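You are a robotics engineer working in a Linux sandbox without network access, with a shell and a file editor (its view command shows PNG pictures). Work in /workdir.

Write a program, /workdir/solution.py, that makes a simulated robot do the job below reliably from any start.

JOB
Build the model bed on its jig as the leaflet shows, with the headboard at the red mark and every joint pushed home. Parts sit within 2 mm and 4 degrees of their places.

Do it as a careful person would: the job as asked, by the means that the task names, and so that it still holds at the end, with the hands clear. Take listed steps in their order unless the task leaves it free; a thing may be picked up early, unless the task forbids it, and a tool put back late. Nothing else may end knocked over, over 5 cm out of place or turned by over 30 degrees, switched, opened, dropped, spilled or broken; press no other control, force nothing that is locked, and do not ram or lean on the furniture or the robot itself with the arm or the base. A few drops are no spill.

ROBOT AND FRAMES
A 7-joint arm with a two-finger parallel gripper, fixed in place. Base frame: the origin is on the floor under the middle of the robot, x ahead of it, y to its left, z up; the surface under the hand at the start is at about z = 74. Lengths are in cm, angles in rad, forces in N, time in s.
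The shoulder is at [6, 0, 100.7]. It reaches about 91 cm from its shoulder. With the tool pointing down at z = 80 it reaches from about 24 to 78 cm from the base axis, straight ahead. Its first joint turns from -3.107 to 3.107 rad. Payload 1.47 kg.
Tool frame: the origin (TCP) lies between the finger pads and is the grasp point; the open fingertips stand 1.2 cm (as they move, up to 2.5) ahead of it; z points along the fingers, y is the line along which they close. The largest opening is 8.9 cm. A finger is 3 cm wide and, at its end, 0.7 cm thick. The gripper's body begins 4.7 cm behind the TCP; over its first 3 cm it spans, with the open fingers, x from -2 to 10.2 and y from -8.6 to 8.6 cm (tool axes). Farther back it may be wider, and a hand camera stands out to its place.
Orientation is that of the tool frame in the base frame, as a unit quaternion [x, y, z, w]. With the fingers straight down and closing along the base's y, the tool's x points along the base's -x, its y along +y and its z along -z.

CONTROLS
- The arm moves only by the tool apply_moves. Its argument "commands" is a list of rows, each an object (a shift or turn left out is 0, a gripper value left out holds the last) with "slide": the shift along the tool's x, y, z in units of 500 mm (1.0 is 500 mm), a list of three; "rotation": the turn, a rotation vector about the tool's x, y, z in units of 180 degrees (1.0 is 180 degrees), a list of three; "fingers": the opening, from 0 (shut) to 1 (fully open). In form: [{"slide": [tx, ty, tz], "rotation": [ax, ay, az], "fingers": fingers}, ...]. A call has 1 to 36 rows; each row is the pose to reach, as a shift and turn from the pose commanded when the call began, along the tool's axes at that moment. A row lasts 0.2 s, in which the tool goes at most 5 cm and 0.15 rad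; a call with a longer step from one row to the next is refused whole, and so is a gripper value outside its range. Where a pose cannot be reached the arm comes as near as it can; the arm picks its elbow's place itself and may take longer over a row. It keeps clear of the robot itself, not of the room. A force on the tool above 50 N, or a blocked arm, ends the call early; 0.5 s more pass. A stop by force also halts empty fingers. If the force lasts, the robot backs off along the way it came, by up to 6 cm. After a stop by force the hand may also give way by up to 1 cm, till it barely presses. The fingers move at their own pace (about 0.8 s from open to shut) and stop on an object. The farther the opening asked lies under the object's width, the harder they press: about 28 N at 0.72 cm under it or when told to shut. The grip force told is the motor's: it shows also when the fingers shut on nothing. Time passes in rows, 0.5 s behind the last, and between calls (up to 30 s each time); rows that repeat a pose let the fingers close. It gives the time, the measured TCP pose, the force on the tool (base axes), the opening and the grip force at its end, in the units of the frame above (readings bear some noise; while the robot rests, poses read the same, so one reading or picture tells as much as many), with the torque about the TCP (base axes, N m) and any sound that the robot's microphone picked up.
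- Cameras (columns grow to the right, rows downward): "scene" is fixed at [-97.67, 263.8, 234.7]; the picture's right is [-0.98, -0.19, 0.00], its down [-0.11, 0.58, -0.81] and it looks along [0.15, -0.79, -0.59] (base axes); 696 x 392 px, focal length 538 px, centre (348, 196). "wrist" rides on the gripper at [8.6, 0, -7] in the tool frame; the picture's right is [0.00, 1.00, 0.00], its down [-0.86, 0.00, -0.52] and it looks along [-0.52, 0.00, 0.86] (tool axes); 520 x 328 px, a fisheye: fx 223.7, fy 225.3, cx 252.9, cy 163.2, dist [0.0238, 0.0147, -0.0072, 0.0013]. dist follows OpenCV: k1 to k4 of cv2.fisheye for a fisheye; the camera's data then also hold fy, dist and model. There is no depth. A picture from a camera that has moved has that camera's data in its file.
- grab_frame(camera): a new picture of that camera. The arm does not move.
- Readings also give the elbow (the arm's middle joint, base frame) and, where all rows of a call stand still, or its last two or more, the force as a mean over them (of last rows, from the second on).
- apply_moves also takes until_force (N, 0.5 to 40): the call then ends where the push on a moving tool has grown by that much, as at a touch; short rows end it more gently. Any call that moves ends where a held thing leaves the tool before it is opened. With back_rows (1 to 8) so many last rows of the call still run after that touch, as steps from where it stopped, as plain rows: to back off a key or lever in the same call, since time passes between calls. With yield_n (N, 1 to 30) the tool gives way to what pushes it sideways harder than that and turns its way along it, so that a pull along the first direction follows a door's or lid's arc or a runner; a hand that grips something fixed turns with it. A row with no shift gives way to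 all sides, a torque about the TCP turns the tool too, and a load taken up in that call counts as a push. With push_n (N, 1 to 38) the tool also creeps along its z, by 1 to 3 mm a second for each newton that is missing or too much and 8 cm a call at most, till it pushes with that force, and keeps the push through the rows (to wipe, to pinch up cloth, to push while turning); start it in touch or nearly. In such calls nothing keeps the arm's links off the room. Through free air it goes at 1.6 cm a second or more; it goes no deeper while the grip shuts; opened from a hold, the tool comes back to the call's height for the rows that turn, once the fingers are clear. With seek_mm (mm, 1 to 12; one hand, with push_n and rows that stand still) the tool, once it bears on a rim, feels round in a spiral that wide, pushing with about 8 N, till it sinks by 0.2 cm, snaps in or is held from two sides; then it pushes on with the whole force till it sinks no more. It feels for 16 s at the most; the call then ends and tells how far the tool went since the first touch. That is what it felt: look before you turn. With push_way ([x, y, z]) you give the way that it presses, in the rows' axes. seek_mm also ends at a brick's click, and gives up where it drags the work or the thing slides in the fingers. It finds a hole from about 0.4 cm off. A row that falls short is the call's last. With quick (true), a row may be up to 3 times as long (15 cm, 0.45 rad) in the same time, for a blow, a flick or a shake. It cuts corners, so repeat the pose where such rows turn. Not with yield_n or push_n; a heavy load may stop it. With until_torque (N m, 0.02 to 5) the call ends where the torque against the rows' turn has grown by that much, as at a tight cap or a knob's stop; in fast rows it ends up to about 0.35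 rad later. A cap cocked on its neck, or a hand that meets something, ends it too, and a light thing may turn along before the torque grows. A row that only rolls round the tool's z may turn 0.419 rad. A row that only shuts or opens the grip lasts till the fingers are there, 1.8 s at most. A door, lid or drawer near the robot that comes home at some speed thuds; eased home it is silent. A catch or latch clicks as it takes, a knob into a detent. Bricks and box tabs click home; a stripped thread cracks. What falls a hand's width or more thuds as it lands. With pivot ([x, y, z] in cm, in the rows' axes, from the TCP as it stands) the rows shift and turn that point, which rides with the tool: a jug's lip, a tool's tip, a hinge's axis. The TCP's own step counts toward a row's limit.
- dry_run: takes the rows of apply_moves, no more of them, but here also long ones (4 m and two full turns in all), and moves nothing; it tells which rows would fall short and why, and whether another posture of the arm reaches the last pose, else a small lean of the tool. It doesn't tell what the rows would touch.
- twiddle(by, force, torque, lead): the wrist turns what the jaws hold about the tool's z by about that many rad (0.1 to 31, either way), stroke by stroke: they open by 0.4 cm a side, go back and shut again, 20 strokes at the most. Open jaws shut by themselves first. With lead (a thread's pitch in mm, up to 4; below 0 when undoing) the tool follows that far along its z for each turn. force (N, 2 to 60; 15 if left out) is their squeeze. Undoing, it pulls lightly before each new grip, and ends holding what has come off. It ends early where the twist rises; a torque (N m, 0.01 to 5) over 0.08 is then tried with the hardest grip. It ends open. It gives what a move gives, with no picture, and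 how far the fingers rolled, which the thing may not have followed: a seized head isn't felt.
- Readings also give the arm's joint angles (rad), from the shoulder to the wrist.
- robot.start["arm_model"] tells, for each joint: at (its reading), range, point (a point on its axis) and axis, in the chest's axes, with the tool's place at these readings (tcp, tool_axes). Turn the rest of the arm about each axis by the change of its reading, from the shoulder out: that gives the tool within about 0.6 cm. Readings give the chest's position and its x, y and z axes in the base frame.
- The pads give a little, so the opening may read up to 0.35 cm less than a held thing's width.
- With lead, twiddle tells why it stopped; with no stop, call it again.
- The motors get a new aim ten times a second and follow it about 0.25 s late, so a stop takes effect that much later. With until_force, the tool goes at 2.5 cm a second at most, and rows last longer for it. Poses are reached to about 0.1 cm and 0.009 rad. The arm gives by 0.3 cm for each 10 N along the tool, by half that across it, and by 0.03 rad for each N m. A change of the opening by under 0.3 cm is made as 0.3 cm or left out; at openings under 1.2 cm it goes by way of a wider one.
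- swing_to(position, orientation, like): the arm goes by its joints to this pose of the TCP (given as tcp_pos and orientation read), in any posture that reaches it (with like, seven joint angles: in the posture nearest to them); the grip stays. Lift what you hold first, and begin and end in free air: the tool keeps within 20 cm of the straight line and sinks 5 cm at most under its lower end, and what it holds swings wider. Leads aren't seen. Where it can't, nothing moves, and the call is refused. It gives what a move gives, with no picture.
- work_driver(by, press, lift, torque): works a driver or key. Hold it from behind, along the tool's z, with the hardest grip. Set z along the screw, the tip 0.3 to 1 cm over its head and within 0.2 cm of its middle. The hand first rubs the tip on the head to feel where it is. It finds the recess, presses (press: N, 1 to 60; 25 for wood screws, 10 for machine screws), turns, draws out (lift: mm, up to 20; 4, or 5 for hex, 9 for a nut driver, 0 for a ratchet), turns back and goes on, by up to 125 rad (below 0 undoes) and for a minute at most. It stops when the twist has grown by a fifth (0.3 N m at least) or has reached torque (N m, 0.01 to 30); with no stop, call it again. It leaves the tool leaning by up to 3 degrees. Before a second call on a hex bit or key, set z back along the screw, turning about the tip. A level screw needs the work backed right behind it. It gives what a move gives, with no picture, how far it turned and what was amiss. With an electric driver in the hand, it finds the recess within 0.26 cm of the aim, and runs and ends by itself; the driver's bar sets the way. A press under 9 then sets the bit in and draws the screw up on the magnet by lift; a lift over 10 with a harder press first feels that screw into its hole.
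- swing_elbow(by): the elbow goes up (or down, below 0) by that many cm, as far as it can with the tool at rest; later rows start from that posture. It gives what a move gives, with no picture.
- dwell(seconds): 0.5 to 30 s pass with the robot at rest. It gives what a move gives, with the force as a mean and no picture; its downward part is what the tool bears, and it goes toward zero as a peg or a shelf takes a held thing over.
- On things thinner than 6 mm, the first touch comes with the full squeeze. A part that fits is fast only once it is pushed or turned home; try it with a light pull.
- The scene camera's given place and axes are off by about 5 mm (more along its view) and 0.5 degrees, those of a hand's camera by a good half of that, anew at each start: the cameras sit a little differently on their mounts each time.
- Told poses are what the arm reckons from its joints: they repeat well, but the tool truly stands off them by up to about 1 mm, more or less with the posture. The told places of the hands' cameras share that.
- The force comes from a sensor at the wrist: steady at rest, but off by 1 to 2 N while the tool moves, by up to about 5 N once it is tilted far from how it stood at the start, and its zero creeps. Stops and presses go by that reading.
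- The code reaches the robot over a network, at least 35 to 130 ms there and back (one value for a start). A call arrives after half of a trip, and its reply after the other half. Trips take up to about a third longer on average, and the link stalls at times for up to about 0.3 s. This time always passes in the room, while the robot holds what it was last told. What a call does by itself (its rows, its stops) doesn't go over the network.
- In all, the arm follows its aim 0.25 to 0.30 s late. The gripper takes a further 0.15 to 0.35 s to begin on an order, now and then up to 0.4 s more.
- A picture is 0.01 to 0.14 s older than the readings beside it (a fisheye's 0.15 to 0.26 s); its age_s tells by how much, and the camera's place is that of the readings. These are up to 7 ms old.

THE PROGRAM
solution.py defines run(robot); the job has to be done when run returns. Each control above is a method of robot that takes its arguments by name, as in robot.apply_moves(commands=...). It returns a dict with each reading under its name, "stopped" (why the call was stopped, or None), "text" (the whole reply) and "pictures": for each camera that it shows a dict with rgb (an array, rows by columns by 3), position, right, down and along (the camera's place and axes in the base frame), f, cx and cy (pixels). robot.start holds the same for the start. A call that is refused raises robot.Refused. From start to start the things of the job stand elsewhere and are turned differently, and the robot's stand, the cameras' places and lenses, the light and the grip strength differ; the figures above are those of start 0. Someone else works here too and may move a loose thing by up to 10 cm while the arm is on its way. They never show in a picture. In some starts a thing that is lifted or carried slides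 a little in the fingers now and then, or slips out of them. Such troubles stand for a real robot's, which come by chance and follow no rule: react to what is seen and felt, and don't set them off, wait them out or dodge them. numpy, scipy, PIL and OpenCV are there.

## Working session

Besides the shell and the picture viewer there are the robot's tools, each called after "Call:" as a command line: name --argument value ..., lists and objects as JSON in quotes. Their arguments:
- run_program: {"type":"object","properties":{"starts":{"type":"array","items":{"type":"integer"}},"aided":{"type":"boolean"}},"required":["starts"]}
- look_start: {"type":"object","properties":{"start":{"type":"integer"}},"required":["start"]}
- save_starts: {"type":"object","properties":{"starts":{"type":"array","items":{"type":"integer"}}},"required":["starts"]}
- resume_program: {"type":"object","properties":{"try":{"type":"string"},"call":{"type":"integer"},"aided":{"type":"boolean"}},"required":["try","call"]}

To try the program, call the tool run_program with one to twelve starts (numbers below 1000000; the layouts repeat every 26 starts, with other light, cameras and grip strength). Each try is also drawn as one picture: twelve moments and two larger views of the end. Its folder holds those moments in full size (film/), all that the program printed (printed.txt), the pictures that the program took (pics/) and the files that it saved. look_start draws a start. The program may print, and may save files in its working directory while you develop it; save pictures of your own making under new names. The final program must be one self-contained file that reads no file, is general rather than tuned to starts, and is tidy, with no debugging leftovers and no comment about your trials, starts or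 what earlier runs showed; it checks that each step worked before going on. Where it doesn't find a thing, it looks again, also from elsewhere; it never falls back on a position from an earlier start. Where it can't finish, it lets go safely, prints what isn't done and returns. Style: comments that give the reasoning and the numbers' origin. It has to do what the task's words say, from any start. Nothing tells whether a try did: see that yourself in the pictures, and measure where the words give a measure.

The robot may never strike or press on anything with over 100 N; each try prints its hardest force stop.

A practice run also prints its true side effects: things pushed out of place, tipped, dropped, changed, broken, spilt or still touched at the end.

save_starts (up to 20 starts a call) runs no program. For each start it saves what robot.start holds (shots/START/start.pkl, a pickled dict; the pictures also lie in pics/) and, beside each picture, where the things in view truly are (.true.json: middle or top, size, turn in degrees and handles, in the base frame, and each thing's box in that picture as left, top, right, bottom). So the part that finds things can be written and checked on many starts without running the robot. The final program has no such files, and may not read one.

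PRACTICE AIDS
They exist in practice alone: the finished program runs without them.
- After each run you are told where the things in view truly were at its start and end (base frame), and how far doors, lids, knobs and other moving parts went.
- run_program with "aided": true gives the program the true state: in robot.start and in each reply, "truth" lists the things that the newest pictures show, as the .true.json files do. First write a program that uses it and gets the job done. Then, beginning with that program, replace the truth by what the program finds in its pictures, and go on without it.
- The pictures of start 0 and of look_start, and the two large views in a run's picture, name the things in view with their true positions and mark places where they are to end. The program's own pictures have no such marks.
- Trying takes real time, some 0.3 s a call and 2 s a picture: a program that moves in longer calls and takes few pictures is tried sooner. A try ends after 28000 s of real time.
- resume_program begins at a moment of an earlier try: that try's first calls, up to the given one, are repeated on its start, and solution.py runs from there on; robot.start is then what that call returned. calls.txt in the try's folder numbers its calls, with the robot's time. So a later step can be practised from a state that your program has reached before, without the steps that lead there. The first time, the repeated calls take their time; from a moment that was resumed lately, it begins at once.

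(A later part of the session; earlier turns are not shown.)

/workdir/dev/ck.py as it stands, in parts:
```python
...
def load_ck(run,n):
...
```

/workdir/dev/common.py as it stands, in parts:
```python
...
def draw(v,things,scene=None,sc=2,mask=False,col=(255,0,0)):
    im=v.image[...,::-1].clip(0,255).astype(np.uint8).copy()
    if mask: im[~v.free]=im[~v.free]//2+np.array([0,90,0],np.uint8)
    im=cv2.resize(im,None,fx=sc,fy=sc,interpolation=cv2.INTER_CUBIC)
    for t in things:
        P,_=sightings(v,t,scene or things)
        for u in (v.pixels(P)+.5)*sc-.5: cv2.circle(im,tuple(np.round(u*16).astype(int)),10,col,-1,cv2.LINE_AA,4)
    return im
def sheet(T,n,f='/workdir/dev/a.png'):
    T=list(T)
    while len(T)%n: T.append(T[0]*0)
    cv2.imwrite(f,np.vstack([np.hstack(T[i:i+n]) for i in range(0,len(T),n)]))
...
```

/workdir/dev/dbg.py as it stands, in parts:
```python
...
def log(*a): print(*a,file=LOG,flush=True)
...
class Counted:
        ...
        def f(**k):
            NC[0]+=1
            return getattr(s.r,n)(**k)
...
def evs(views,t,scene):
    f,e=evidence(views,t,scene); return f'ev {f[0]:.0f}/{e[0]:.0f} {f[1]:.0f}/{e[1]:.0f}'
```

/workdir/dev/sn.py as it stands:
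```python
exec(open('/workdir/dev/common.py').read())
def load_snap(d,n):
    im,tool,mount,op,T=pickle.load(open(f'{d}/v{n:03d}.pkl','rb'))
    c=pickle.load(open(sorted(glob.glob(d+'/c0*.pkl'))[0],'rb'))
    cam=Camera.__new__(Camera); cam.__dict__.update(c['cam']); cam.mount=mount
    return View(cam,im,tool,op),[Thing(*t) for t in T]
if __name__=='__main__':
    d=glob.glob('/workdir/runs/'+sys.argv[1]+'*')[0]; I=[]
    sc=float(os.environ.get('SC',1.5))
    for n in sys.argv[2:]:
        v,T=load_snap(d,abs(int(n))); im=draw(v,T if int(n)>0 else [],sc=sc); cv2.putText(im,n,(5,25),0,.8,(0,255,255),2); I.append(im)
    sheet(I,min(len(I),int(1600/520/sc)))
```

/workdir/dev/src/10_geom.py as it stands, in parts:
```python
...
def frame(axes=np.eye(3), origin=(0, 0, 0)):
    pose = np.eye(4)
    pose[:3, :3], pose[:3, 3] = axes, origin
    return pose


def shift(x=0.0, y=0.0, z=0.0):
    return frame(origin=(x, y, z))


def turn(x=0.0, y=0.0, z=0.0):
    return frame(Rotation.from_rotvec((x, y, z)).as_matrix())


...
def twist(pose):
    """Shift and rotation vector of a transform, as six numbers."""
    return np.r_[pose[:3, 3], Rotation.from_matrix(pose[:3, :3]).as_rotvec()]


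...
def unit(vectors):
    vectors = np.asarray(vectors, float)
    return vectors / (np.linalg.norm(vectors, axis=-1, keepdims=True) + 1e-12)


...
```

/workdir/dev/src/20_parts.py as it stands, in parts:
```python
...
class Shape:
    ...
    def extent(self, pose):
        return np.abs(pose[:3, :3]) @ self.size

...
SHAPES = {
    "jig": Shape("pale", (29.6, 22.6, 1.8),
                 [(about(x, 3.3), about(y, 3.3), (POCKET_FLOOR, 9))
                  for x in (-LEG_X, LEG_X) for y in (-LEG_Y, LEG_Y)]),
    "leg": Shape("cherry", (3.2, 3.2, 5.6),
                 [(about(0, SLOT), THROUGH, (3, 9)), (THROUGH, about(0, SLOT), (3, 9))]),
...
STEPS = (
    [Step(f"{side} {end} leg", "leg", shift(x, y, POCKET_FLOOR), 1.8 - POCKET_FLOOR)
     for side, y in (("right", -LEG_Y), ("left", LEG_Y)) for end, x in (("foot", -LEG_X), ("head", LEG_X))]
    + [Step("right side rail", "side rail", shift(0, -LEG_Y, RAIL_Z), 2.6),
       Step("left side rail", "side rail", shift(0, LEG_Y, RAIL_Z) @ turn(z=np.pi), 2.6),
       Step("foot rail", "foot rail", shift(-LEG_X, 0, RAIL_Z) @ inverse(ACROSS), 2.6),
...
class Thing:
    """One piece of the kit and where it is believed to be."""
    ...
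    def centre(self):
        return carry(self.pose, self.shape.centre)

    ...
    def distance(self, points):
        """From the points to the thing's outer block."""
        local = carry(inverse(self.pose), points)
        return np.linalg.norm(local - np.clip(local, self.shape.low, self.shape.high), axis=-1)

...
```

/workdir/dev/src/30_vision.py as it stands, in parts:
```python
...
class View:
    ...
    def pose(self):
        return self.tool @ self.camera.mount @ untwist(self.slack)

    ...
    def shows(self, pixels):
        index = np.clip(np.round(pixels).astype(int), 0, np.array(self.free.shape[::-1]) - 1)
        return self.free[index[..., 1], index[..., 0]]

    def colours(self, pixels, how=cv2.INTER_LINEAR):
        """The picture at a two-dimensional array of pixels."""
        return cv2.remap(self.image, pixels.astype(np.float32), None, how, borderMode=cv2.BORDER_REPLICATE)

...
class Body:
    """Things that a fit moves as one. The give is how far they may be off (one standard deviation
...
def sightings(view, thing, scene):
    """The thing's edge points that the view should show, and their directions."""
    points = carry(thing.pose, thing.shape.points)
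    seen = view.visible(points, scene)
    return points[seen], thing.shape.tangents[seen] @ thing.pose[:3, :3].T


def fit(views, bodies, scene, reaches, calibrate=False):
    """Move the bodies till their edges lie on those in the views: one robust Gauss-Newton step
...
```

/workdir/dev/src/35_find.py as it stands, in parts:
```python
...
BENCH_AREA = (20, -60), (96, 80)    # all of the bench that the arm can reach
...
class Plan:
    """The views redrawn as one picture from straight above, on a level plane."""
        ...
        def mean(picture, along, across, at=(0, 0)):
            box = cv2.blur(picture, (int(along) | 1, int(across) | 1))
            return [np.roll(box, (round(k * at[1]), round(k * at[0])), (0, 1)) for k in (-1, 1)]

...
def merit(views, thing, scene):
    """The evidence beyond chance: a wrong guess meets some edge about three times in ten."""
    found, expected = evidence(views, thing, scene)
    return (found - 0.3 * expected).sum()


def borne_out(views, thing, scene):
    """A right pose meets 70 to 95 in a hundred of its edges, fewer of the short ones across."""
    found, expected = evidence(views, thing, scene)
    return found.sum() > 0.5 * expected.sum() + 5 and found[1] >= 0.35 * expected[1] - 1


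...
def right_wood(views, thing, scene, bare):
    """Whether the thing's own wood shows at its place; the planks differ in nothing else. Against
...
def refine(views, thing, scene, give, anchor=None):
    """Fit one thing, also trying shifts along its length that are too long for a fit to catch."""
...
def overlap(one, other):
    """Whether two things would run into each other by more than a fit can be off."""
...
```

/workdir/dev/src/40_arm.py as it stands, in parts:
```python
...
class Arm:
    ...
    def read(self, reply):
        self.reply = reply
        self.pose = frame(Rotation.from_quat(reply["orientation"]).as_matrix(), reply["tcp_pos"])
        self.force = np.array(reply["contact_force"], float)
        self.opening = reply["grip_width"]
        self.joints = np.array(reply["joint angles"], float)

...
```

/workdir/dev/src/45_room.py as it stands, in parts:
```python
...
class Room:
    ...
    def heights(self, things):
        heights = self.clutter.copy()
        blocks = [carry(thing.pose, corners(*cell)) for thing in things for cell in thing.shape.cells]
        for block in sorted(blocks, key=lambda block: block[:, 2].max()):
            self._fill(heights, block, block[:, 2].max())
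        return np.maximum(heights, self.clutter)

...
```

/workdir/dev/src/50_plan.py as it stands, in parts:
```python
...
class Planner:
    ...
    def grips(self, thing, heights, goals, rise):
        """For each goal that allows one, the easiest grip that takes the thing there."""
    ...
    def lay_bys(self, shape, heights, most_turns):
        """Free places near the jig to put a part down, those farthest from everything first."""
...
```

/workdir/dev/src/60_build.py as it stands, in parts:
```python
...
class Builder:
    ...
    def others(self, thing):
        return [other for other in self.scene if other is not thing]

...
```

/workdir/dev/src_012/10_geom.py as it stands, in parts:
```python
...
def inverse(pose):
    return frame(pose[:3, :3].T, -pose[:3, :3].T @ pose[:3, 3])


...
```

View /workdir/dev/b.png

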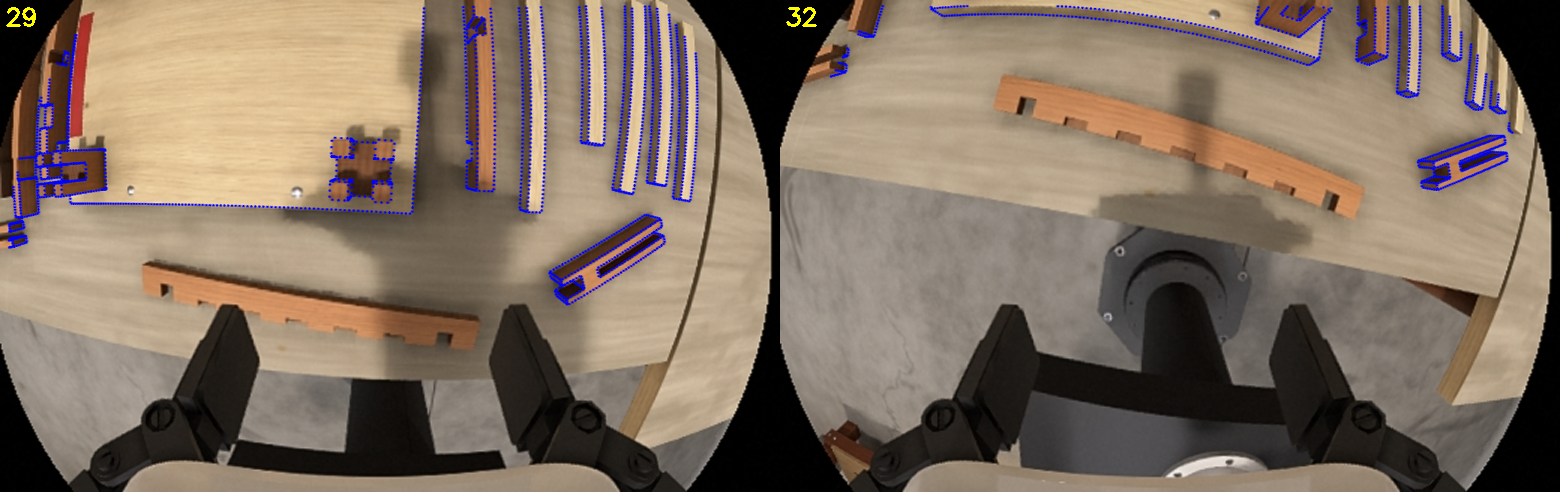

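View /workdir/dev/a.png

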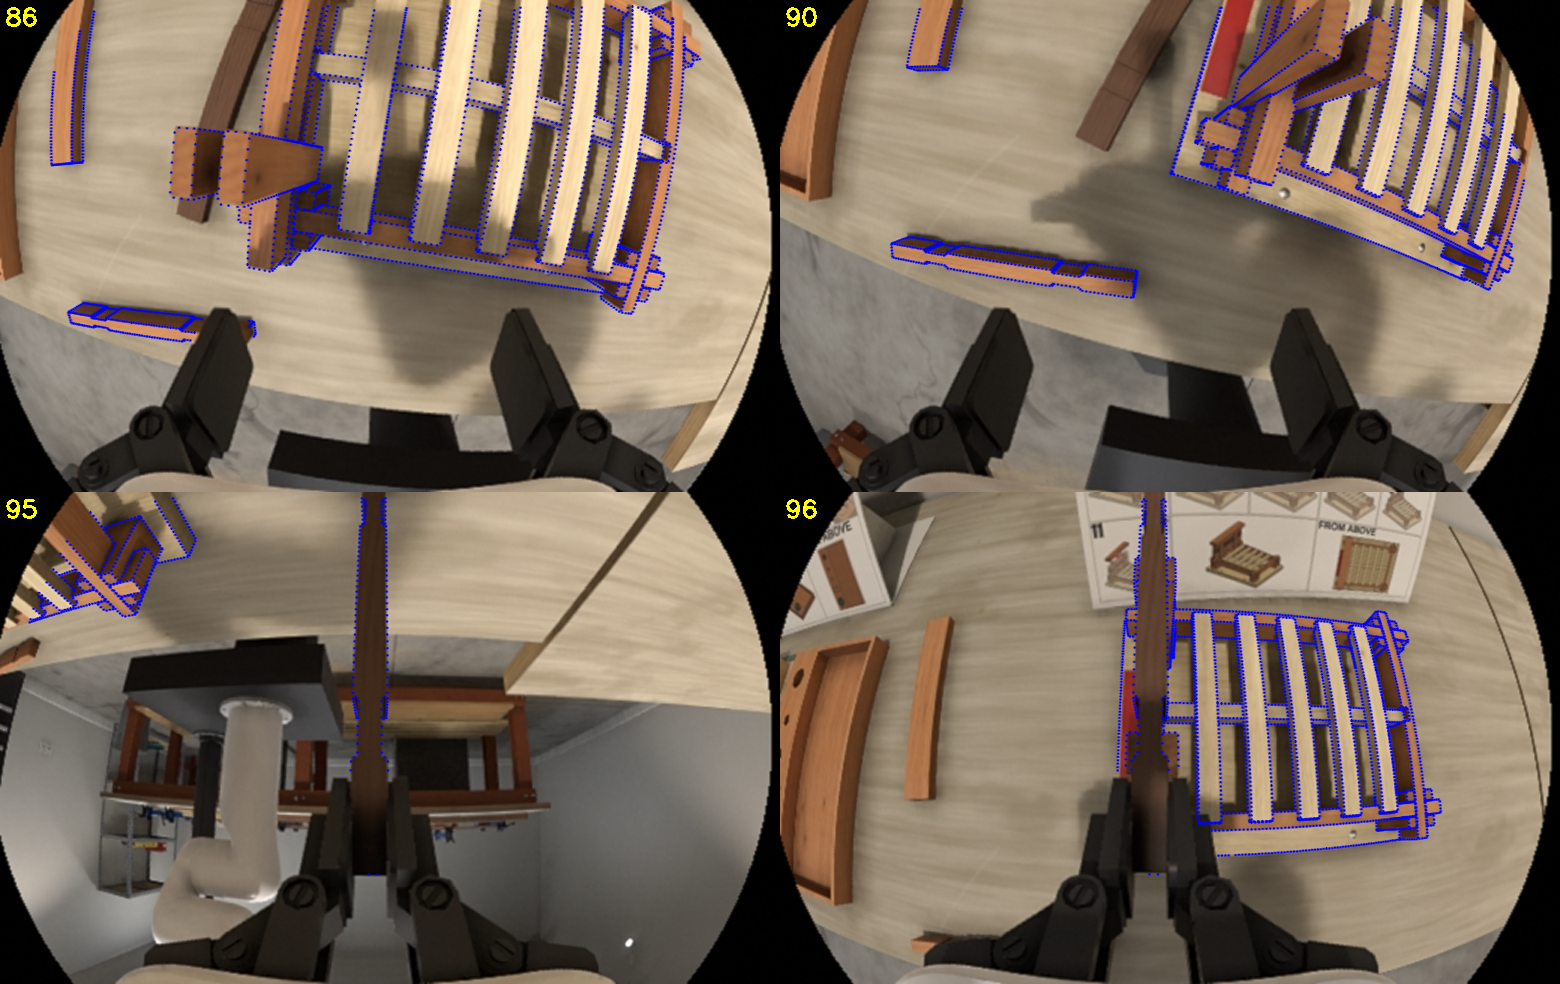

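```bash
cd /workdir && grep -A200 "^plank 2 687" runs/021_start15/log.txt | grep -v "checkpoint\|^   \[v\|  free" | cut -c1-170 | head -24; echo =====; grep -A70 "^slat 3" runs/021_start19/log.txt | grep -v "checkpoint\|measure" | cut -c1-190 | head -52
```

```text
plank 2 687.0
  hand [-0.003  0.003  0.002  0.    -0.001 -0.001] work [0.019 0.018 0.016] ev 112/131 6/11
  lower stopped in row 4:  [ 0.095  0.059 -0.061 -0.002 -0.002 -0.003] [-3.4  0.8 -1.3]
plank 2 694.9
  see dark plank True ev 89/102 11/15
 pick dark plank cost 5.0 tilt 0.75 moved [0.026 0.063 0.002] None w 1.19 28.3 [-0.017 -0.006 -0.   ]
  hand [-0.017  0.032 -0.004 -0.001 -0.     0.001] work [0.031 0.009 0.015] ev 103/119 8/11
  hand [-0.006 -0.004 -0.005  0.     0.    -0.001] work [-0.014  0.067  0.006] ev 91/119 10/11
 TROUBLE the part has slid too far in the fingers
plank 2 708.1
  hand [ 0.01  -0.002 -0.    -0.001 -0.    -0.   ] work [-0.107 -0.    -0.01 ] ev 104/119 9/11
  lower stopped in row 4:  [ 0.066  0.033 -0.015  0.     0.003 -0.   ] [-4.3  1.1 -1.7]
plank 2 718.9
  see dark plank True ev 87/100 11/14
 pick dark plank cost 5.0 tilt 0.75 moved [0.006 0.041 0.002] None w 1.19 28.1 [-0.012 -0.037 -0.05 ]
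  hand [-0.033  0.044 -0.009  0.001  0.001 -0.   ] work [-0.007  0.01   0.045] ev 105/121 8/11
  hand [-0.006  0.008 -0.005 -0.     0.001 -0.   ] work [0.011 0.018 0.042] ev 96/119 9/11
 TROUBLE the part has slid too far in the fingers
plank 2 732.4
  hand [ 0.009 -0.003 -0.003 -0.001  0.     0.   ] work [-0.001  0.023  0.023] ev 101/121 9/11
  lower stopped in row 4:  [ 0.036 -0.035 -0.023 -0.003  0.002 -0.003] [-4.   0.9 -1.3]
plank 2 743.4
  see dark plank True ev 88/100 13/15
 pick dark plank cost 5.0 tilt 0.75 moved [0.002 0.018 0.001] None w 1.19 27.8 [-0.022  0.05   0.033]
=====
slat 3 359.5
  see slat True ev 111/114 15/16
   [v45 call 203]
 pick slat cost 0.3 tilt 0.00 moved [0.016 0.044 0.001] stopped in row 6: the force on the tool changed by as much a w 2.59 0.0 [0.013 0.017 0.232]
 TROUBLE the grip missed
slat 3 369.9
  SWING [ 54.38 -24.18  83.85] [ 47.098 -31.811  87.916] [ 0.237  0.527 -0.787  1.899  0.473  0.911 -0.805]
   [v46 call 211]
   [v47 call 213]
   [v48 call 215]
   [v49 call 217]
   [v50 call 219]
 find again [ 54.328 -24.173  74.419] []
slat 3 390.4
  see slat True ev 111/114 14/16
   [v51 call 221]
 pick slat cost 0.3 tilt 0.00 moved [-0.099 -0.023 -0.003] stopped in row 6: the force on the tool changed by as much a w 2.48 0.1 [ 0.015 -0.015  0.04 ]
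 TROUBLE the grip missed
slat 3 400.9
   [v52 call 227]
   [v53 call 229]
   [v54 call 231]
   [v55 call 233]
   [v56 call 235]
 find again [ 56.214 -20.649  74.43 ] []
slat 3 416.1
  see slat True ev 110/115 11/15
   [v57 call 237]
 pick slat cost 0.3 tilt 0.00 moved [-0.006  0.025  0.001] stopped in row 6: the force on the tool changed by as much a w 2.48 0.0 [ 0.075 -0.063  0.162]
 TROUBLE the grip missed
slat 3 426.3
   [v58 call 243]
   [v59 call 245]
   [v60 call 247]
   [v61 call 249]
   [v62 call 251]
 find again [ 56.22  -20.675  74.442] []
slat 3 440.8
  see slat True ev 111/115 10/15
   [v63 call 253]
 pick slat cost 0.3 tilt 0.00 moved [ 0.05  -0.016 -0.001] None w 1.58 27.9 [ 0.043 -0.003  0.098]
  free [ 0.015 -0.041  0.007] gain 1.1 True
   [v64 call 257]
  hand [ 0.045  0.008 -0.004 -0.     0.001 -0.002] work [-0.038  0.02   0.063] ev 55/59 9/10
  free [-0.005  0.082  0.016] gain 3.9 True
   [v65 call 259]
  hand [-0.006 -0.009  0.002 -0.     0.001  0.001] work [-0.059  0.015  0.053] ev 53/59 8/10
  align 2 [0.007 0.019 0.015 0.001 0.002 0.   ]
  lower stopped in row 7:  [ 0.019  0.012 -0.139  0.001 -0.002  0.002] [ 0.3 -0.4  0.1]
   [v66 call 266]
slat 4 463.7
  see slat True ev 111/114 9/10
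```

```bash
cd /workdir && grep -A170 "^slat 5" runs/021_start3/log.txt | grep -v "checkpoint\|measure" | cut -c1-190 | grep -B4 -A1 "TROUBLE\|drag" | head -60
```

```text
  free [ 0.178  1.219 -0.141] gain 8.2 False
  SLID
   [v54 call 234]
  hand [ 0.137 -0.017  1.205  0.001 -0.141 -0.   ] work [-0.011  0.039 -0.037] ev 14/36 10/15
 TROUBLE the grip missed
slat 5 385.7
--
  free [ 0.332  1.226 -0.147] gain 4.9 False
  SLID
   [v61 call 253]
  hand [ 0.3   -0.014  1.215 -0.001 -0.148 -0.001] work [ 0.01   0.047 -0.039] ev 14/42 9/15
 TROUBLE the grip missed
slat 5 421.4
--
  free [-0.216  0.007 -0.072] gain 8.8 False
  SLID
   [v68 call 272]
  hand [-0.241 -0.082 -0.001  0.006 -0.074  0.002] work [-0.005  0.018 -0.042] ev 5/19 11/14
 TROUBLE the grip missed
slat 5 456.7
--
  free [0.433 1.258 0.363] gain 5.2 False
  SLID
   [v75 call 291]
  hand [ 0.391  0.011  1.264 -0.001  0.362  0.   ] work [-0.007  0.023 -0.038] ev 10/20 5/11
 TROUBLE the grip missed
slat 5 492.2
--
 find again [64.094 60.881 70.432] []
slat 5 510.4
  see slat True ev 86/92 14/15
   [v81 call 306]
 TROUBLE the fingers have no room
slat 5 519.3
```

```bash
cd /workdir && grep -A12 "^slat 5" runs/021_start3/log.txt | grep "pick\|see" | cut -c1-190; python3 dev/sn.py 021_start3 53 54 -54 68; cp dev/a.png dev/b.png;  python3 dev/sn.py 021_start19 45 51
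```

```text
  see slat True ev 82/90 12/15
 pick slat cost 4.0 tilt 0.60 moved [ 0.039 -0.004 -0.004] None w 1.59 27.8 [ 0.053 -0.008  0.059]
  see slat True ev 84/92 12/15
 pick slat cost 4.1 tilt 0.60 moved [-0.058  0.002 -0.004] None w 1.59 27.6 [ 0.043  0.009 -0.043]
  see slat True ev 86/92 14/15
 pick slat cost 4.1 tilt 0.60 moved [ 0.011  0.02  -0.003] None w 1.59 28.0 [ 0.017 -0.005  0.029]
  see slat True ev 85/92 12/15
 pick slat cost 4.1 tilt 0.60 moved [-0.091 -0.009  0.001] None w 1.59 27.6 [-0.039  0.029 -0.021]
  see slat True ev 86/92 14/15
  see slat True ev 109/114 9/10
 pick slat cost 4.3 tilt 0.60 moved [0.168 0.045 0.003] None w 1.59 27.9 [ 0.039  0.03  -0.062]
  see slat True ev 104/114 10/10
```

View /workdir/dev/b.png

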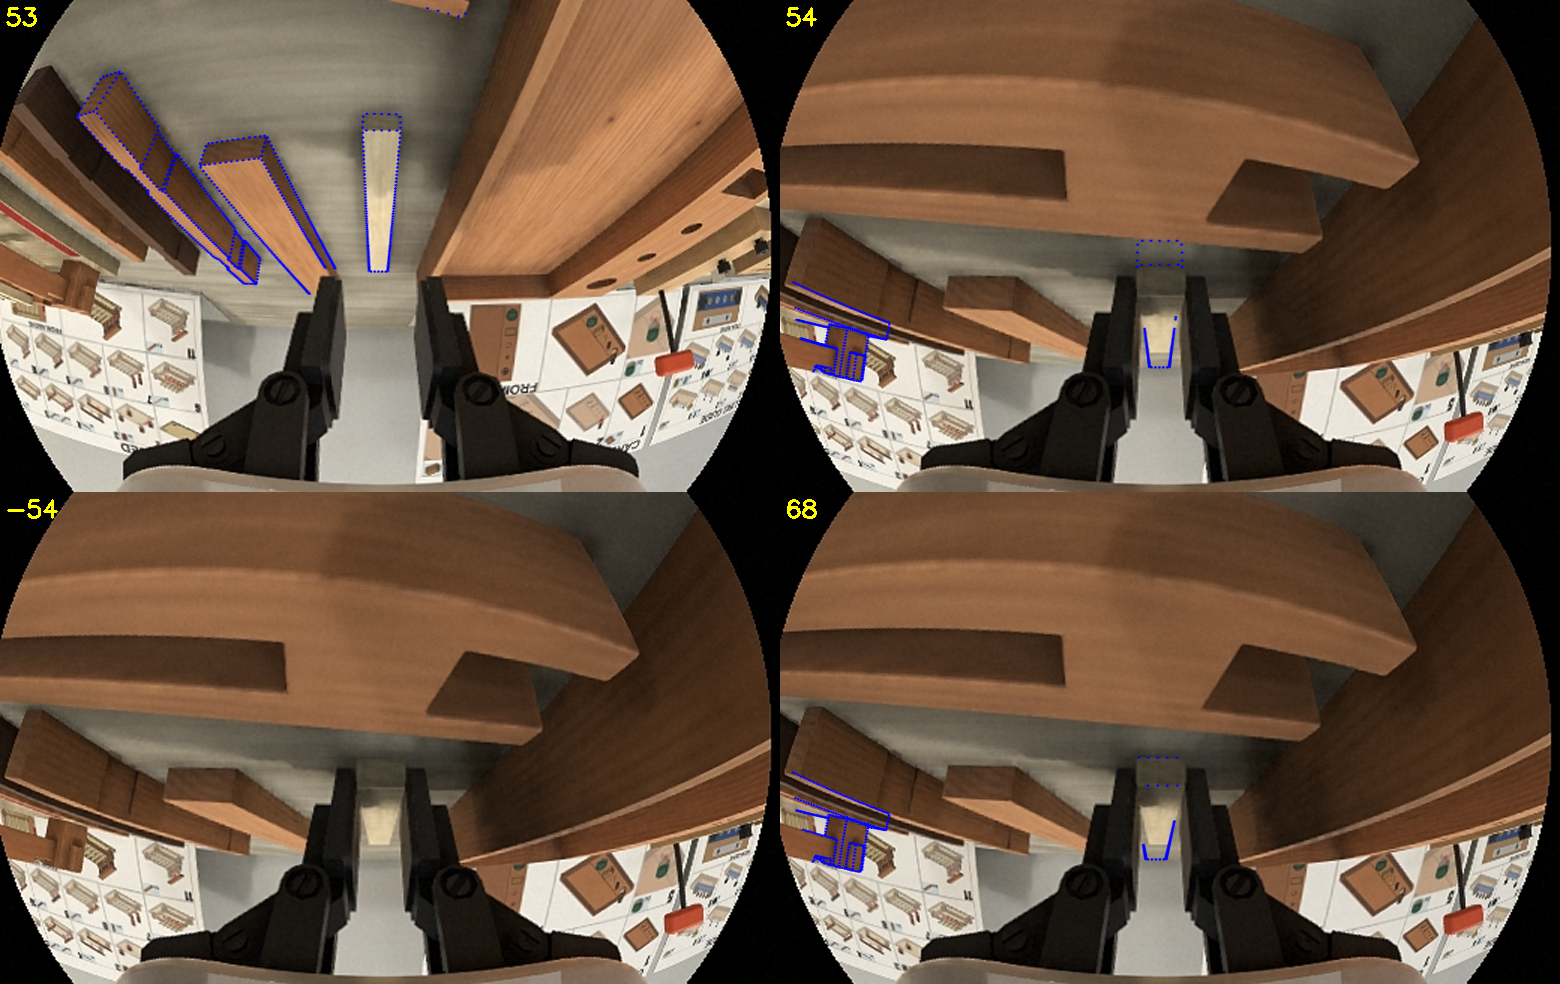

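View /workdir/dev/a.png

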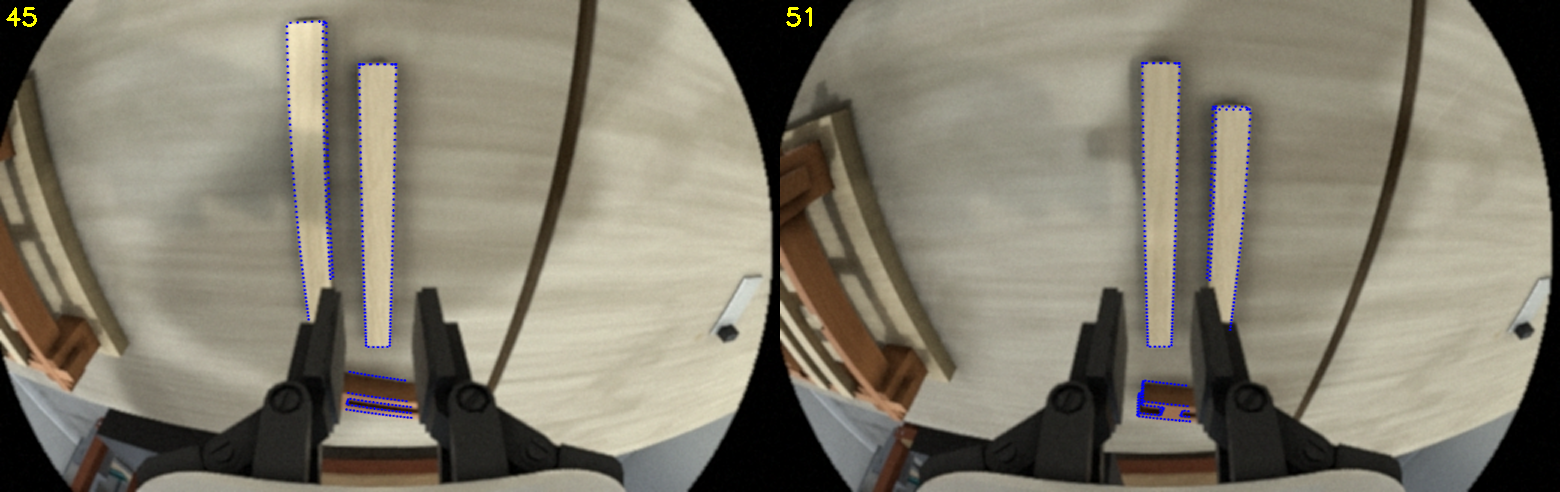

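```bash
cd /workdir && sed -n '203,207p;221,224p' runs/021_start19/calls.txt | cut -c1-330; grep " pick slat" runs/021_start19/log.txt | cut -c1-200; cat > dev/t.py <<'E'
exec(open('/workdir/dev/ck.py').read())
import re
fs=sorted(glob.glob('/workdir/runs/021_start19/c0*.pkl'))
n=[int(f[-8:-4]) for f in fs]; n=[k for k in n if k<203][-1]
b=load_ck('021_start19',n)
print(b.room.bench,b.jig.pose[2,3],b.camera.mount[:3,3])
for t in b.loose:
    if t.kind=='slat': print(t.centre,twist(t.pose)[3:])
E
python3 dev/t.py; for r in runs/02[01]_*; do grep -h "^survey \[" $r/log.txt | cut -c1-100; done
```

```text
203 364.1 s grab_frame
204 365.2 s apply_moves
205 367.3 s apply_moves
206 368.2 s apply_moves
207 369.9 s apply_moves
221 395.0 s grab_frame
222 396.2 s apply_moves
223 398.3 s apply_moves
224 399.2 s apply_moves
 pick slat cost 0.1 tilt 0.00 moved [-0.026 -0.049  0.   ] None w 1.58 27.6 [ 0.052 -0.019  0.037]
 pick slat cost 0.1 tilt 0.00 moved [ 0.014 -0.006 -0.001] None w 1.58 27.8 [-0.011  0.013  0.004]
 pick slat cost 0.3 tilt 0.00 moved [0.016 0.044 0.001] stopped in row 6: the force on the tool changed by as much a w 2.59 0.0 [0.013 0.017 0.232]
 pick slat cost 0.3 tilt 0.00 moved [-0.099 -0.023 -0.003] stopped in row 6: the force on the tool changed by as much a w 2.48 0.1 [ 0.015 -0.015  0.04 ]
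 pick slat cost 0.3 tilt 0.00 moved [-0.006  0.025  0.001] stopped in row 6: the force on the tool changed by as much a w 2.48 0.0 [ 0.075 -0.063  0.162]
 pick slat cost 0.3 tilt 0.00 moved [ 0.05  -0.016 -0.001] None w 1.58 27.9 [ 0.043 -0.003  0.098]
 pick slat cost 0.4 tilt 0.15 moved [-0.064  0.241 -0.   ] None w 1.58 28.0 [-0.033  0.027  0.032]
 pick slat cost 0.5 tilt 0.15 moved [-0.019 -0.067 -0.002] None w 1.58 27.4 [ 0.08  -0.037  0.065]
73.99114 74.01573663706434 [ 8.73  -0.019 -6.711]
[ 56.219 -20.817  74.405] [ 0.003 -0.001 -0.009]
[53.287 56.026 74.493] [ 0.    -0.001  0.18 ]
[ 54.312 -24.218  74.409] [ 0.002 -0.002  0.022]
survey [63.818 12.449 73.902  0.     0.001  1.57 ] [ 8.523  0.066 -7.57 ]
survey [58.842 12.557 73.816 -0.     0.001  1.572] [ 8.47   0.512 -6.78 ]
survey [58.834 12.425 73.962 -0.     0.001  1.569] [ 8.655  0.115 -6.879]
survey [53.787 22.605 73.948  0.    -0.     1.572] [ 8.312  0.036 -6.767]
survey [63.738 12.542 73.85   0.     0.001  1.572] [ 8.56  -0.15  -6.959]
survey [58.811  2.474 73.988 -0.     0.001  1.57 ] [ 8.22   0.116 -6.729]
survey [53.811  7.527 73.928  0.001  0.     1.571] [ 8.547  0.316 -6.613]
survey [63.825 12.466 74.008 -0.     0.001  1.57 ] [ 8.842  0.179 -7.197]
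survey [58.827 17.638 73.902 -0.    -0.     1.573] [ 8.261  0.018 -6.17 ]
survey [58.799 17.367 73.959  0.002  0.001  1.566] [ 8.73   0.215 -7.029]
survey [53.806 12.658 73.991 -0.002 -0.001  1.574] [ 8.73  -0.019 -6.711]
survey [63.821 17.572 73.925  0.    -0.     1.571] [ 8.161 -0.06  -6.637]
```

```bash
cd /workdir && cat > dev/t.py <<'E'
exec(open('/workdir/dev/ck.py').read())
b=load_ck('021_start18',138)
P=b.planner; step=STEPS[5]
t=[t for t in b.loose if t.kind=='side rail'][0]; print(t.centre,t.pose)
H=b.room.heights(b.others(t))
for turns in range(3):
    L=P.lay_bys(t.shape,H,turns); print(turns,len(L))
    t0=time.time(); G=list(P.grips(t,H,L[:32],2)); print(' grips',len(G),time.time()-t0)
    for g in G[:6]:
        T=Thing(t.kind,g.goal); tool=g.goal@g.hold
        up=list(P.grips(T,H,P.lay_bys(t.shape,H,0)[:32],2)) if turns==1 else []
        print('  ',round(g.cost,1),T.centre,g.hold[:3,3],'tilt',np.arccos(-tool[2,2]).round(2),len(up))
print(len(P.lay_bys(t.shape,H,0)))
im=((H-b.room.bench)*30).clip(0,255).astype(np.uint8); im=cv2.cvtColor(im,cv2.COLOR_GRAY2BGR); im[...,0]|=(b.room.used*80).astype(np.uint8)
cv2.imwrite('/workdir/dev/a.png',cv2.rotate(im,cv2.ROTATE_90_CLOCKWISE)[::-1,::1][:, :])
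E
python3 dev/t.py
```

```text
[39.6   10.584 74.56 ] [[-0.107 -0.    -0.994 40.893]
 [-0.994 -0.     0.107 10.445]
 [-0.     1.    -0.    74.56 ]
 [ 0.     0.     0.     1.   ]]
0 8
 grips 0 0.5622859001159668
1 100
 grips 26 0.39162564277648926
   6.2 [40.799 35.327 88.059] [2.58 2.44 1.3 ] tilt 0.82 0
   5.9 [40.799 35.327 88.059] [-2.58  2.44  1.3 ] tilt 0.82 0
   6.4 [40.799 35.327 88.059] [-5.395  2.498  1.3  ] tilt 0.97 0
   5.4 [40.799 35.327 88.059] [2.58 2.44 1.3 ] tilt 0.82 0
   5.8 [40.799 -0.673 88.059] [-2.58  2.44  1.3 ] tilt 0.82 0
   5.4 [40.799 -0.673 88.059] [2.58 2.44 1.3 ] tilt 0.82 0
2 20
 grips 6 0.02405261993408203
   0.3 [40.799 11.327 74.559] [0.    2.085 1.3  ] tilt 0.0 0
   0.3 [40.799 21.327 74.559] [0.    2.085 1.3  ] tilt 0.0 0
   0.6 [40.799 11.327 74.559] [0.    2.085 1.3  ] tilt 0.0 0
   0.7 [40.799 21.327 74.559] [0.    2.085 1.3  ] tilt 0.0 0
   0.2 [38.799 31.327 74.559] [0.    2.085 1.3  ] tilt 0.0 0
   0.7 [38.799 31.327 74.559] [0.    2.085 1.3  ] tilt 0.0 0
8
```

```bash
cd /workdir && cat > dev/src/37_space.py <<'E'
# ----------------------------------------------------------------------------------------------
# Finding a fallen part that leans on others: its long edges are located in space first
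# ----------------------------------------------------------------------------------------------

class Sketch:
    """The straight edges in a view that no known thing accounts for. They are found in the view
    redrawn as by a pinhole camera that looks straight down, where straight lines stay straight."""

    FOCAL, HALF = 220, 330      # pixels; as sharp as the fisheye, and 56 degrees to each side

    def __init__(self, view, scene):
        self.eye = view.pose[:3, 3]
        pixels = view.pixels(self.eye + self.rays(np.indices((2 * self.HALF,) * 2).T))
        known = np.uint8(~view.shows(pixels))
        known[self.index(self.cells(np.vstack([sightings(view, thing, scene)[0] for thing in scene])))] = 1
        known = cv2.dilate(known, np.ones((5, 5)))
        # Red tells the woods' faces apart, blue tells cherry from the bench.
        image = np.uint8(70 * np.log(view.colours(pixels) / 8 + 1))
        found = [cv2.createLineSegmentDetector().detect(image[..., channel].copy())[0] for channel in (0, 2)]
        ends = np.vstack([np.zeros((0, 2, 2))] + [some.reshape(-1, 2, 2) for some in found if some is not None])
        fresh = known[self.index(np.linspace(ends[:, 0], ends[:, 1], 12))].mean(0) < 0.7
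        ends = ends[fresh & (np.linalg.norm(ends[:, 1] - ends[:, 0], axis=1) > 16)]
        self.ends = self.rays(ends)
        self.lines = cv2.polylines(np.zeros_like(known), list(np.int32(np.round(ends))), False, 1, 2)

    def rays(self, cells):
        return np.insert((cells - self.HALF) / self.FOCAL, 2, -1, axis=-1)

    def cells(self, points):
        sight = points - self.eye
        return self.HALF + self.FOCAL * sight[..., :2] / np.maximum(-sight[..., 2:], 0.1)

    def index(self, cells):
        return tuple(np.moveaxis(np.round(cells).astype(int).clip(0, 2 * self.HALF - 1), -1, 0)[::-1])


def long_edges(views, scene, room, count):
    """The longest unexplained edges above the free bench that most views agree on, each as a
    frame at its middle with x along it. Any two edges from two views define one."""
    sketches, lines = [Sketch(view, scene) for view in views], []
    for one, two in itertools.permutations(sketches, 2):
        planes = np.cross(two.ends[:, 0], two.ends[:, 1])
        depths = (planes @ (two.eye - one.eye))[:, None, None] / (np.einsum("mk,nek->mne", planes, one.ends) + 1e-9)
        ends = (one.eye + depths[..., None] * one.ends).reshape(-1, 2, 3)
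        lines.append(ends[(np.abs(ends[..., 2] - room.bench - 9.7) < 10).all(1)])
    lines = np.vstack(lines)
    middles, lengths = lines.mean(1), np.linalg.norm(lines[:, 1] - lines[:, 0], axis=1)
    samples = np.linspace(lines[:, 0], lines[:, 1], 12)
    agreeing = sum(sketch.lines[sketch.index(sketch.cells(samples))].mean(0) for sketch in sketches)
    scores = (agreeing - 2.2) * lengths * (lengths < 29) * (middles[:, 2] > room.bench + 0.4)
    scores *= room.read(room.clutter, middles) <= room.bench
    for _ in range(count):
        if not (scores > 0).any():
            return
        best = scores.argmax()
        along = unit(lines[best, 1] - lines[best, 0])
        yield frame(Rotation.align_vectors([along], [(1, 0, 0)])[0].as_matrix(), middles[best])
        scores[np.linalg.norm(np.cross(lines - middles[best], along), axis=2).max(1) < 0.6] = 0


ANY_WAY = (0.4, 0.4, 0.4, 0.1, 0.1, 0.1)    # the give of a part that may lean


def flips(thing):
    """The thing turned over and end for end: its block stays, its pockets change sides."""
    shape = thing.shape
    for attitude in shape.attitudes[1:]:
        if (shape.extent(attitude) == shape.size).all():
            yield Thing(thing.kind, thing.pose @ shift(*shape.centre) @ attitude)


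def along_edge(views, kind, edge, scene, bench):
    """The best pose of a part that has this long edge: first its roll round it, then its place along it."""
    shape = SHAPES[kind]
    scene = [thing for thing in scene if thing.distance(edge[:3, 3]) < 20]

    def worth(thing):
        return merit(views, thing, scene + [thing]) - 1e3 * (thing.centre[2] < bench + 0.3)

    upright = next(attitude for attitude in shape.attitudes if shape.extent(attitude).argmax() == 0)
    guesses = []
    for attitude, roll in itertools.product((upright, turn(x=np.pi / 2) @ upright), np.arange(16) * np.pi / 8):
        guesses.append(Thing(kind, edge @ turn(x=roll) @ shift(0, *shape.extent(attitude)[1:] / 2) @ attitude))
        fit(views, [Body(guesses[-1:], (0.01, 0.1, 0.1, 0.3, 0.02, 0.02), edge)], guesses[-1:], (5, 3, 2))
    reach = shape.size.max() / 2
    guesses = [max((Thing(kind, shift(*(slide * edge[:3, 0])) @ guess.pose) for slide in np.arange(-reach, reach, 0.7)), key=worth)
               for guess in sorted(guesses, key=worth)[-2:]]
    guesses += [flip for guess in guesses for flip in flips(guess)]
    for guess in guesses:
        refine(views, guess, scene + [guess], ANY_WAY)
    return max(guesses, key=worth)


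def search_space(views, wanted, scene, room, bare):
    """Find the wanted kinds of part however they lie. The views have to be taken round one spot."""
    guesses, found = [], []
    for edge in long_edges(views, scene, room, 8):
        if all(guess.distance(edge[:3, 3]) > 0.3 for _, guess in guesses):
            for kind in sorted(set(wanted)):
                guess = along_edge(views, kind, edge, scene, room.bench)
                around = scene + [guess]
                log("   edge", edge[:3, 3], edge[:3, 0], kind, guess.centre, evs(views, guess, around))  #D
                if borne_out(views, guess, around) and right_wood(views, guess, around, bare):
                    guesses.append((merit(views, guess, around), guess))
    for _, guess in sorted(guesses, key=lambda guess: -guess[0]):
        if (sum(thing.kind == guess.kind for thing in found) < wanted.count(guess.kind)
                and not any(overlap(guess, other) for other in scene + found)):
            found.append(guess)
    return found


E
cat > dev/t_sp.py <<'E'
# t_sp.py run ck first [kind|step ...]: hide a thing from the scene of snaps first..first+4 and find it again in space
exec(open('/workdir/dev/ck.py').read())
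exec(open('/workdir/dev/sn.py').read().split("if __name__")[0].split('\n',1)[1])
run,first=sys.argv[1],int(sys.argv[2]); d=glob.glob('/workdir/runs/'+run)[0]
b=load_ck(run,int(sorted(glob.glob(d+'/c0*.pkl'))[0][-8:-4]))
S=[load_snap(d,n) for n in range(first,first+5)]; views=[s[0] for s in S]; scene=S[0][1]
bare=Plan(views,*BENCH_AREA,b.room.bench+.7).bare
I=[]
for a in sys.argv[3:]:
    hid=scene[int(a)] if a.isdigit() else None; kind=hid.kind if hid else a
    rest=[t for t in scene if t is not hid]; t0=time.time()
    F=search_space(views,[kind],rest,b.room,bare)
    print(kind,hid and hid.centre,[f.centre for f in F],hid and [min(np.abs(twist(inverse(hid.pose@s)@f.pose)).max() for s in hid.shape.symmetries).round(2) for f in F],f'{time.time()-t0:.0f}s')
    if os.environ.get('V'): I+=[draw(v,F,rest+F,sc=1.5) for v in views[:4]]
if I: sheet(I,2)
E
python3 dev/t_sp.py 021_start18 28 "side rail"; python3 dev/t_sp.py 021_start15 86 "dark plank" 14 15 17 8
```

```text
   edge [40.864 10.511 75.057] [-0.104 -0.995  0.003] side rail [39.61  10.593 74.562] ev 1135/1452 260/352
side rail None [array([39.61 , 10.593, 74.562])] None 5s
   edge [53.26  27.417 74.634] [-0.979  0.202  0.006] dark plank [53.091 26.091 74.605] ev 675/856 170/279
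   edge [42.565 54.087 74.488] [ 0.998 -0.048  0.036] dark plank [43.034 55.382 75.099] ev 600/734 38/258
   edge [42.936 54.267 74.352] [ 0.995  0.082 -0.062] dark plank [43.115 55.439 75.062] ev 606/734 42/259
   edge [40.174 54.298 74.328] [ 1.     0.016 -0.015] dark plank [43.109 55.477 75.03 ] ev 607/733 43/259
dark plank None [array([53.091, 26.091, 74.605])] None 8s
   edge [53.26  27.417 74.634] [-0.979  0.202  0.006] slat [51.399 26.885 74.487] ev 346/687 32/48
   edge [42.565 54.087 74.488] [ 0.998 -0.048  0.036] slat [41.33  55.398 74.487] ev 351/632 12/45
   edge [51.284 25.069 74.547] [ 0.98  -0.2   -0.016] slat [51.305 26.029 74.709] ev 435/750 29/48
   edge [53.234 27.243 75.109] [-0.978  0.21  -0.015] slat [55.066 26.125 74.474] ev 333/611 21/42
   edge [53.356 24.832 75.287] [-0.979  0.201  0.016] slat [54.858 25.294 74.667] ev 371/672 24/39
   edge [53.425 27.262 74.952] [-0.981  0.19   0.04 ] slat [54.189 26.308 74.46 ] ev 338/626 4/43
   edge [42.936 54.267 74.352] [ 0.995  0.082 -0.062] slat [45.958 55.424 74.465] ev 316/582 2/46
   edge [40.174 54.298 74.328] [ 1.     0.016 -0.015] slat [41.288 55.409 74.478] ev 305/586 13/45
slat [53.819 15.131 80.459] [] [] 12s
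   edge [53.26  27.417 74.634] [-0.979  0.202  0.006] post [51.971 26.15  74.366] ev 360/822 60/171
   edge [42.565 54.087 74.488] [ 0.998 -0.048  0.036] post [39.178 54.456 75.639] ev 527/753 13/127
   edge [51.284 25.069 74.547] [ 0.98  -0.2   -0.016] post [54.265 25.769 75.471] ev 391/767 44/131
   edge [53.234 27.243 75.109] [-0.978  0.21  -0.015] post [51.983 26.021 74.697] ev 349/680 61/141
   edge [53.356 24.832 75.287] [-0.979  0.201  0.016] post [52.037 26.251 74.236] ev 371/778 74/158
   edge [53.425 27.262 74.952] [-0.981  0.19   0.04 ] post [55.546 25.421 74.346] ev 360/789 33/138
   edge [42.936 54.267 74.352] [ 0.995  0.082 -0.062] post [45.195 54.475 75.628] ev 477/663 4/97
   edge [40.174 54.298 74.328] [ 1.     0.016 -0.015] post [39.237 54.468 75.627] ev 531/754 12/126
post [59.314 19.035 83.762] [] [] 17s
   edge [53.26  27.417 74.634] [-0.979  0.202  0.006] cherry plank [53.091 26.091 74.605] ev 675/856 170/279
   edge [51.443 25.044 74.579] [ 0.98  -0.2   -0.016] cherry plank [53.138 26.078 74.617] ev 677/857 169/272
   edge [42.565 54.087 74.488] [ 0.998 -0.048  0.036] cherry plank [43.034 55.382 75.099] ev 600/734 38/258
   edge [53.234 27.243 75.109] [-0.978  0.21  -0.015] cherry plank [53.095 26.089 74.61 ] ev 676/856 168/279
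   edge [53.356 24.832 75.287] [-0.979  0.201  0.016] cherry plank [53.138 26.079 74.615] ev 677/857 170/271
   edge [53.425 27.262 74.952] [-0.981  0.19   0.04 ] cherry plank [53.118 26.083 74.613] ev 678/857 172/279
   edge [42.936 54.267 74.352] [ 0.995  0.082 -0.062] cherry plank [43.115 55.439 75.062] ev 606/734 42/259
   edge [40.174 54.298 74.328] [ 1.     0.016 -0.015] cherry plank [43.109 55.477 75.03 ] ev 607/733 43/259
cherry plank [53.816 19.035 82.752] [] [] 15s
   edge [53.26  27.417 74.634] [-0.979  0.202  0.006] head rail [53.837 25.865 74.488] ev 425/751 74/227
   edge [42.565 54.087 74.488] [ 0.998 -0.048  0.036] head rail [45.054 55.91  74.697] ev 630/829 15/180
   edge [51.284 25.069 74.547] [ 0.98  -0.2   -0.016] head rail [53.836 26.003 74.353] ev 465/843 63/238
   edge [53.234 27.243 75.109] [-0.978  0.21  -0.015] head rail [53.866 25.861 74.46 ] ev 450/813 72/224
   edge [53.356 24.832 75.287] [-0.979  0.201  0.016] head rail [53.832 25.884 74.477] ev 480/807 76/226
   edge [53.425 27.262 74.952] [-0.981  0.19   0.04 ] head rail [53.832 25.867 74.439] ev 449/815 74/222
   edge [42.936 54.267 74.352] [ 0.995  0.082 -0.062] head rail [45.741 55.918 74.686] ev 623/814 13/175
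   edge [40.174 54.298 74.328] [ 1.     0.016 -0.015] head rail [45.303 55.91  74.694] ev 629/823 15/179
head rail [53.823 19.029 79.252] [] [] 32s
```

```bash
cd /workdir && python3 - <<'E'
p='dev/src/37_space.py'; s=open(p).read()
s=s.replace('''                if borne_out(views, guess, around) and right_wood(views, guess, around, bare):
''','''                if (borne_out(views, guess, around) and right_wood(views, guess, around, bare)
                        and not any(overlap(guess, other) for other in scene)):
''')
s=s.replace("for other in scene + found)):\n            found.append(guess)","for other in found)):\n            found.append(guess)")
open(p,'w').write(s)
E
ls runs/021_start16/v*.pkl | tail -1; N=$(ls runs/021_start16/v*.pkl | tail -1 | sed 's/.*v0*\([0-9]*\).pkl/\1/'); python3 dev/t_sp.py 021_start16 $((N-4)) 20 10 12 15 7 1 9 | grep -v "   edge"; python3 dev/sn.py 021_start16 -$((N-4)) -$((N-3)) -$((N-1)) -$N
```

```text
runs/021_start16/v111.pkl
cap [63.867 23.966 89.446] [] [] 18s
slat [63.843  4.842 80.498] [array([83.923,  7.385, 74.421])] [np.float64(20.37)] 13s
slat [63.848 12.442 80.477] [array([83.923,  7.385, 74.421])] [np.float64(20.37)] 13s
post [69.36  23.947 83.739] [] [] 14s
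foot rail [63.838  0.938 79.309] [] [] 29s
leg [72.337  0.928 77.798] [] [] 11s
beam [63.847 12.438 79.277] [array([84.344, 11.421, 74.793])] [np.float64(19.82)] 12s
```

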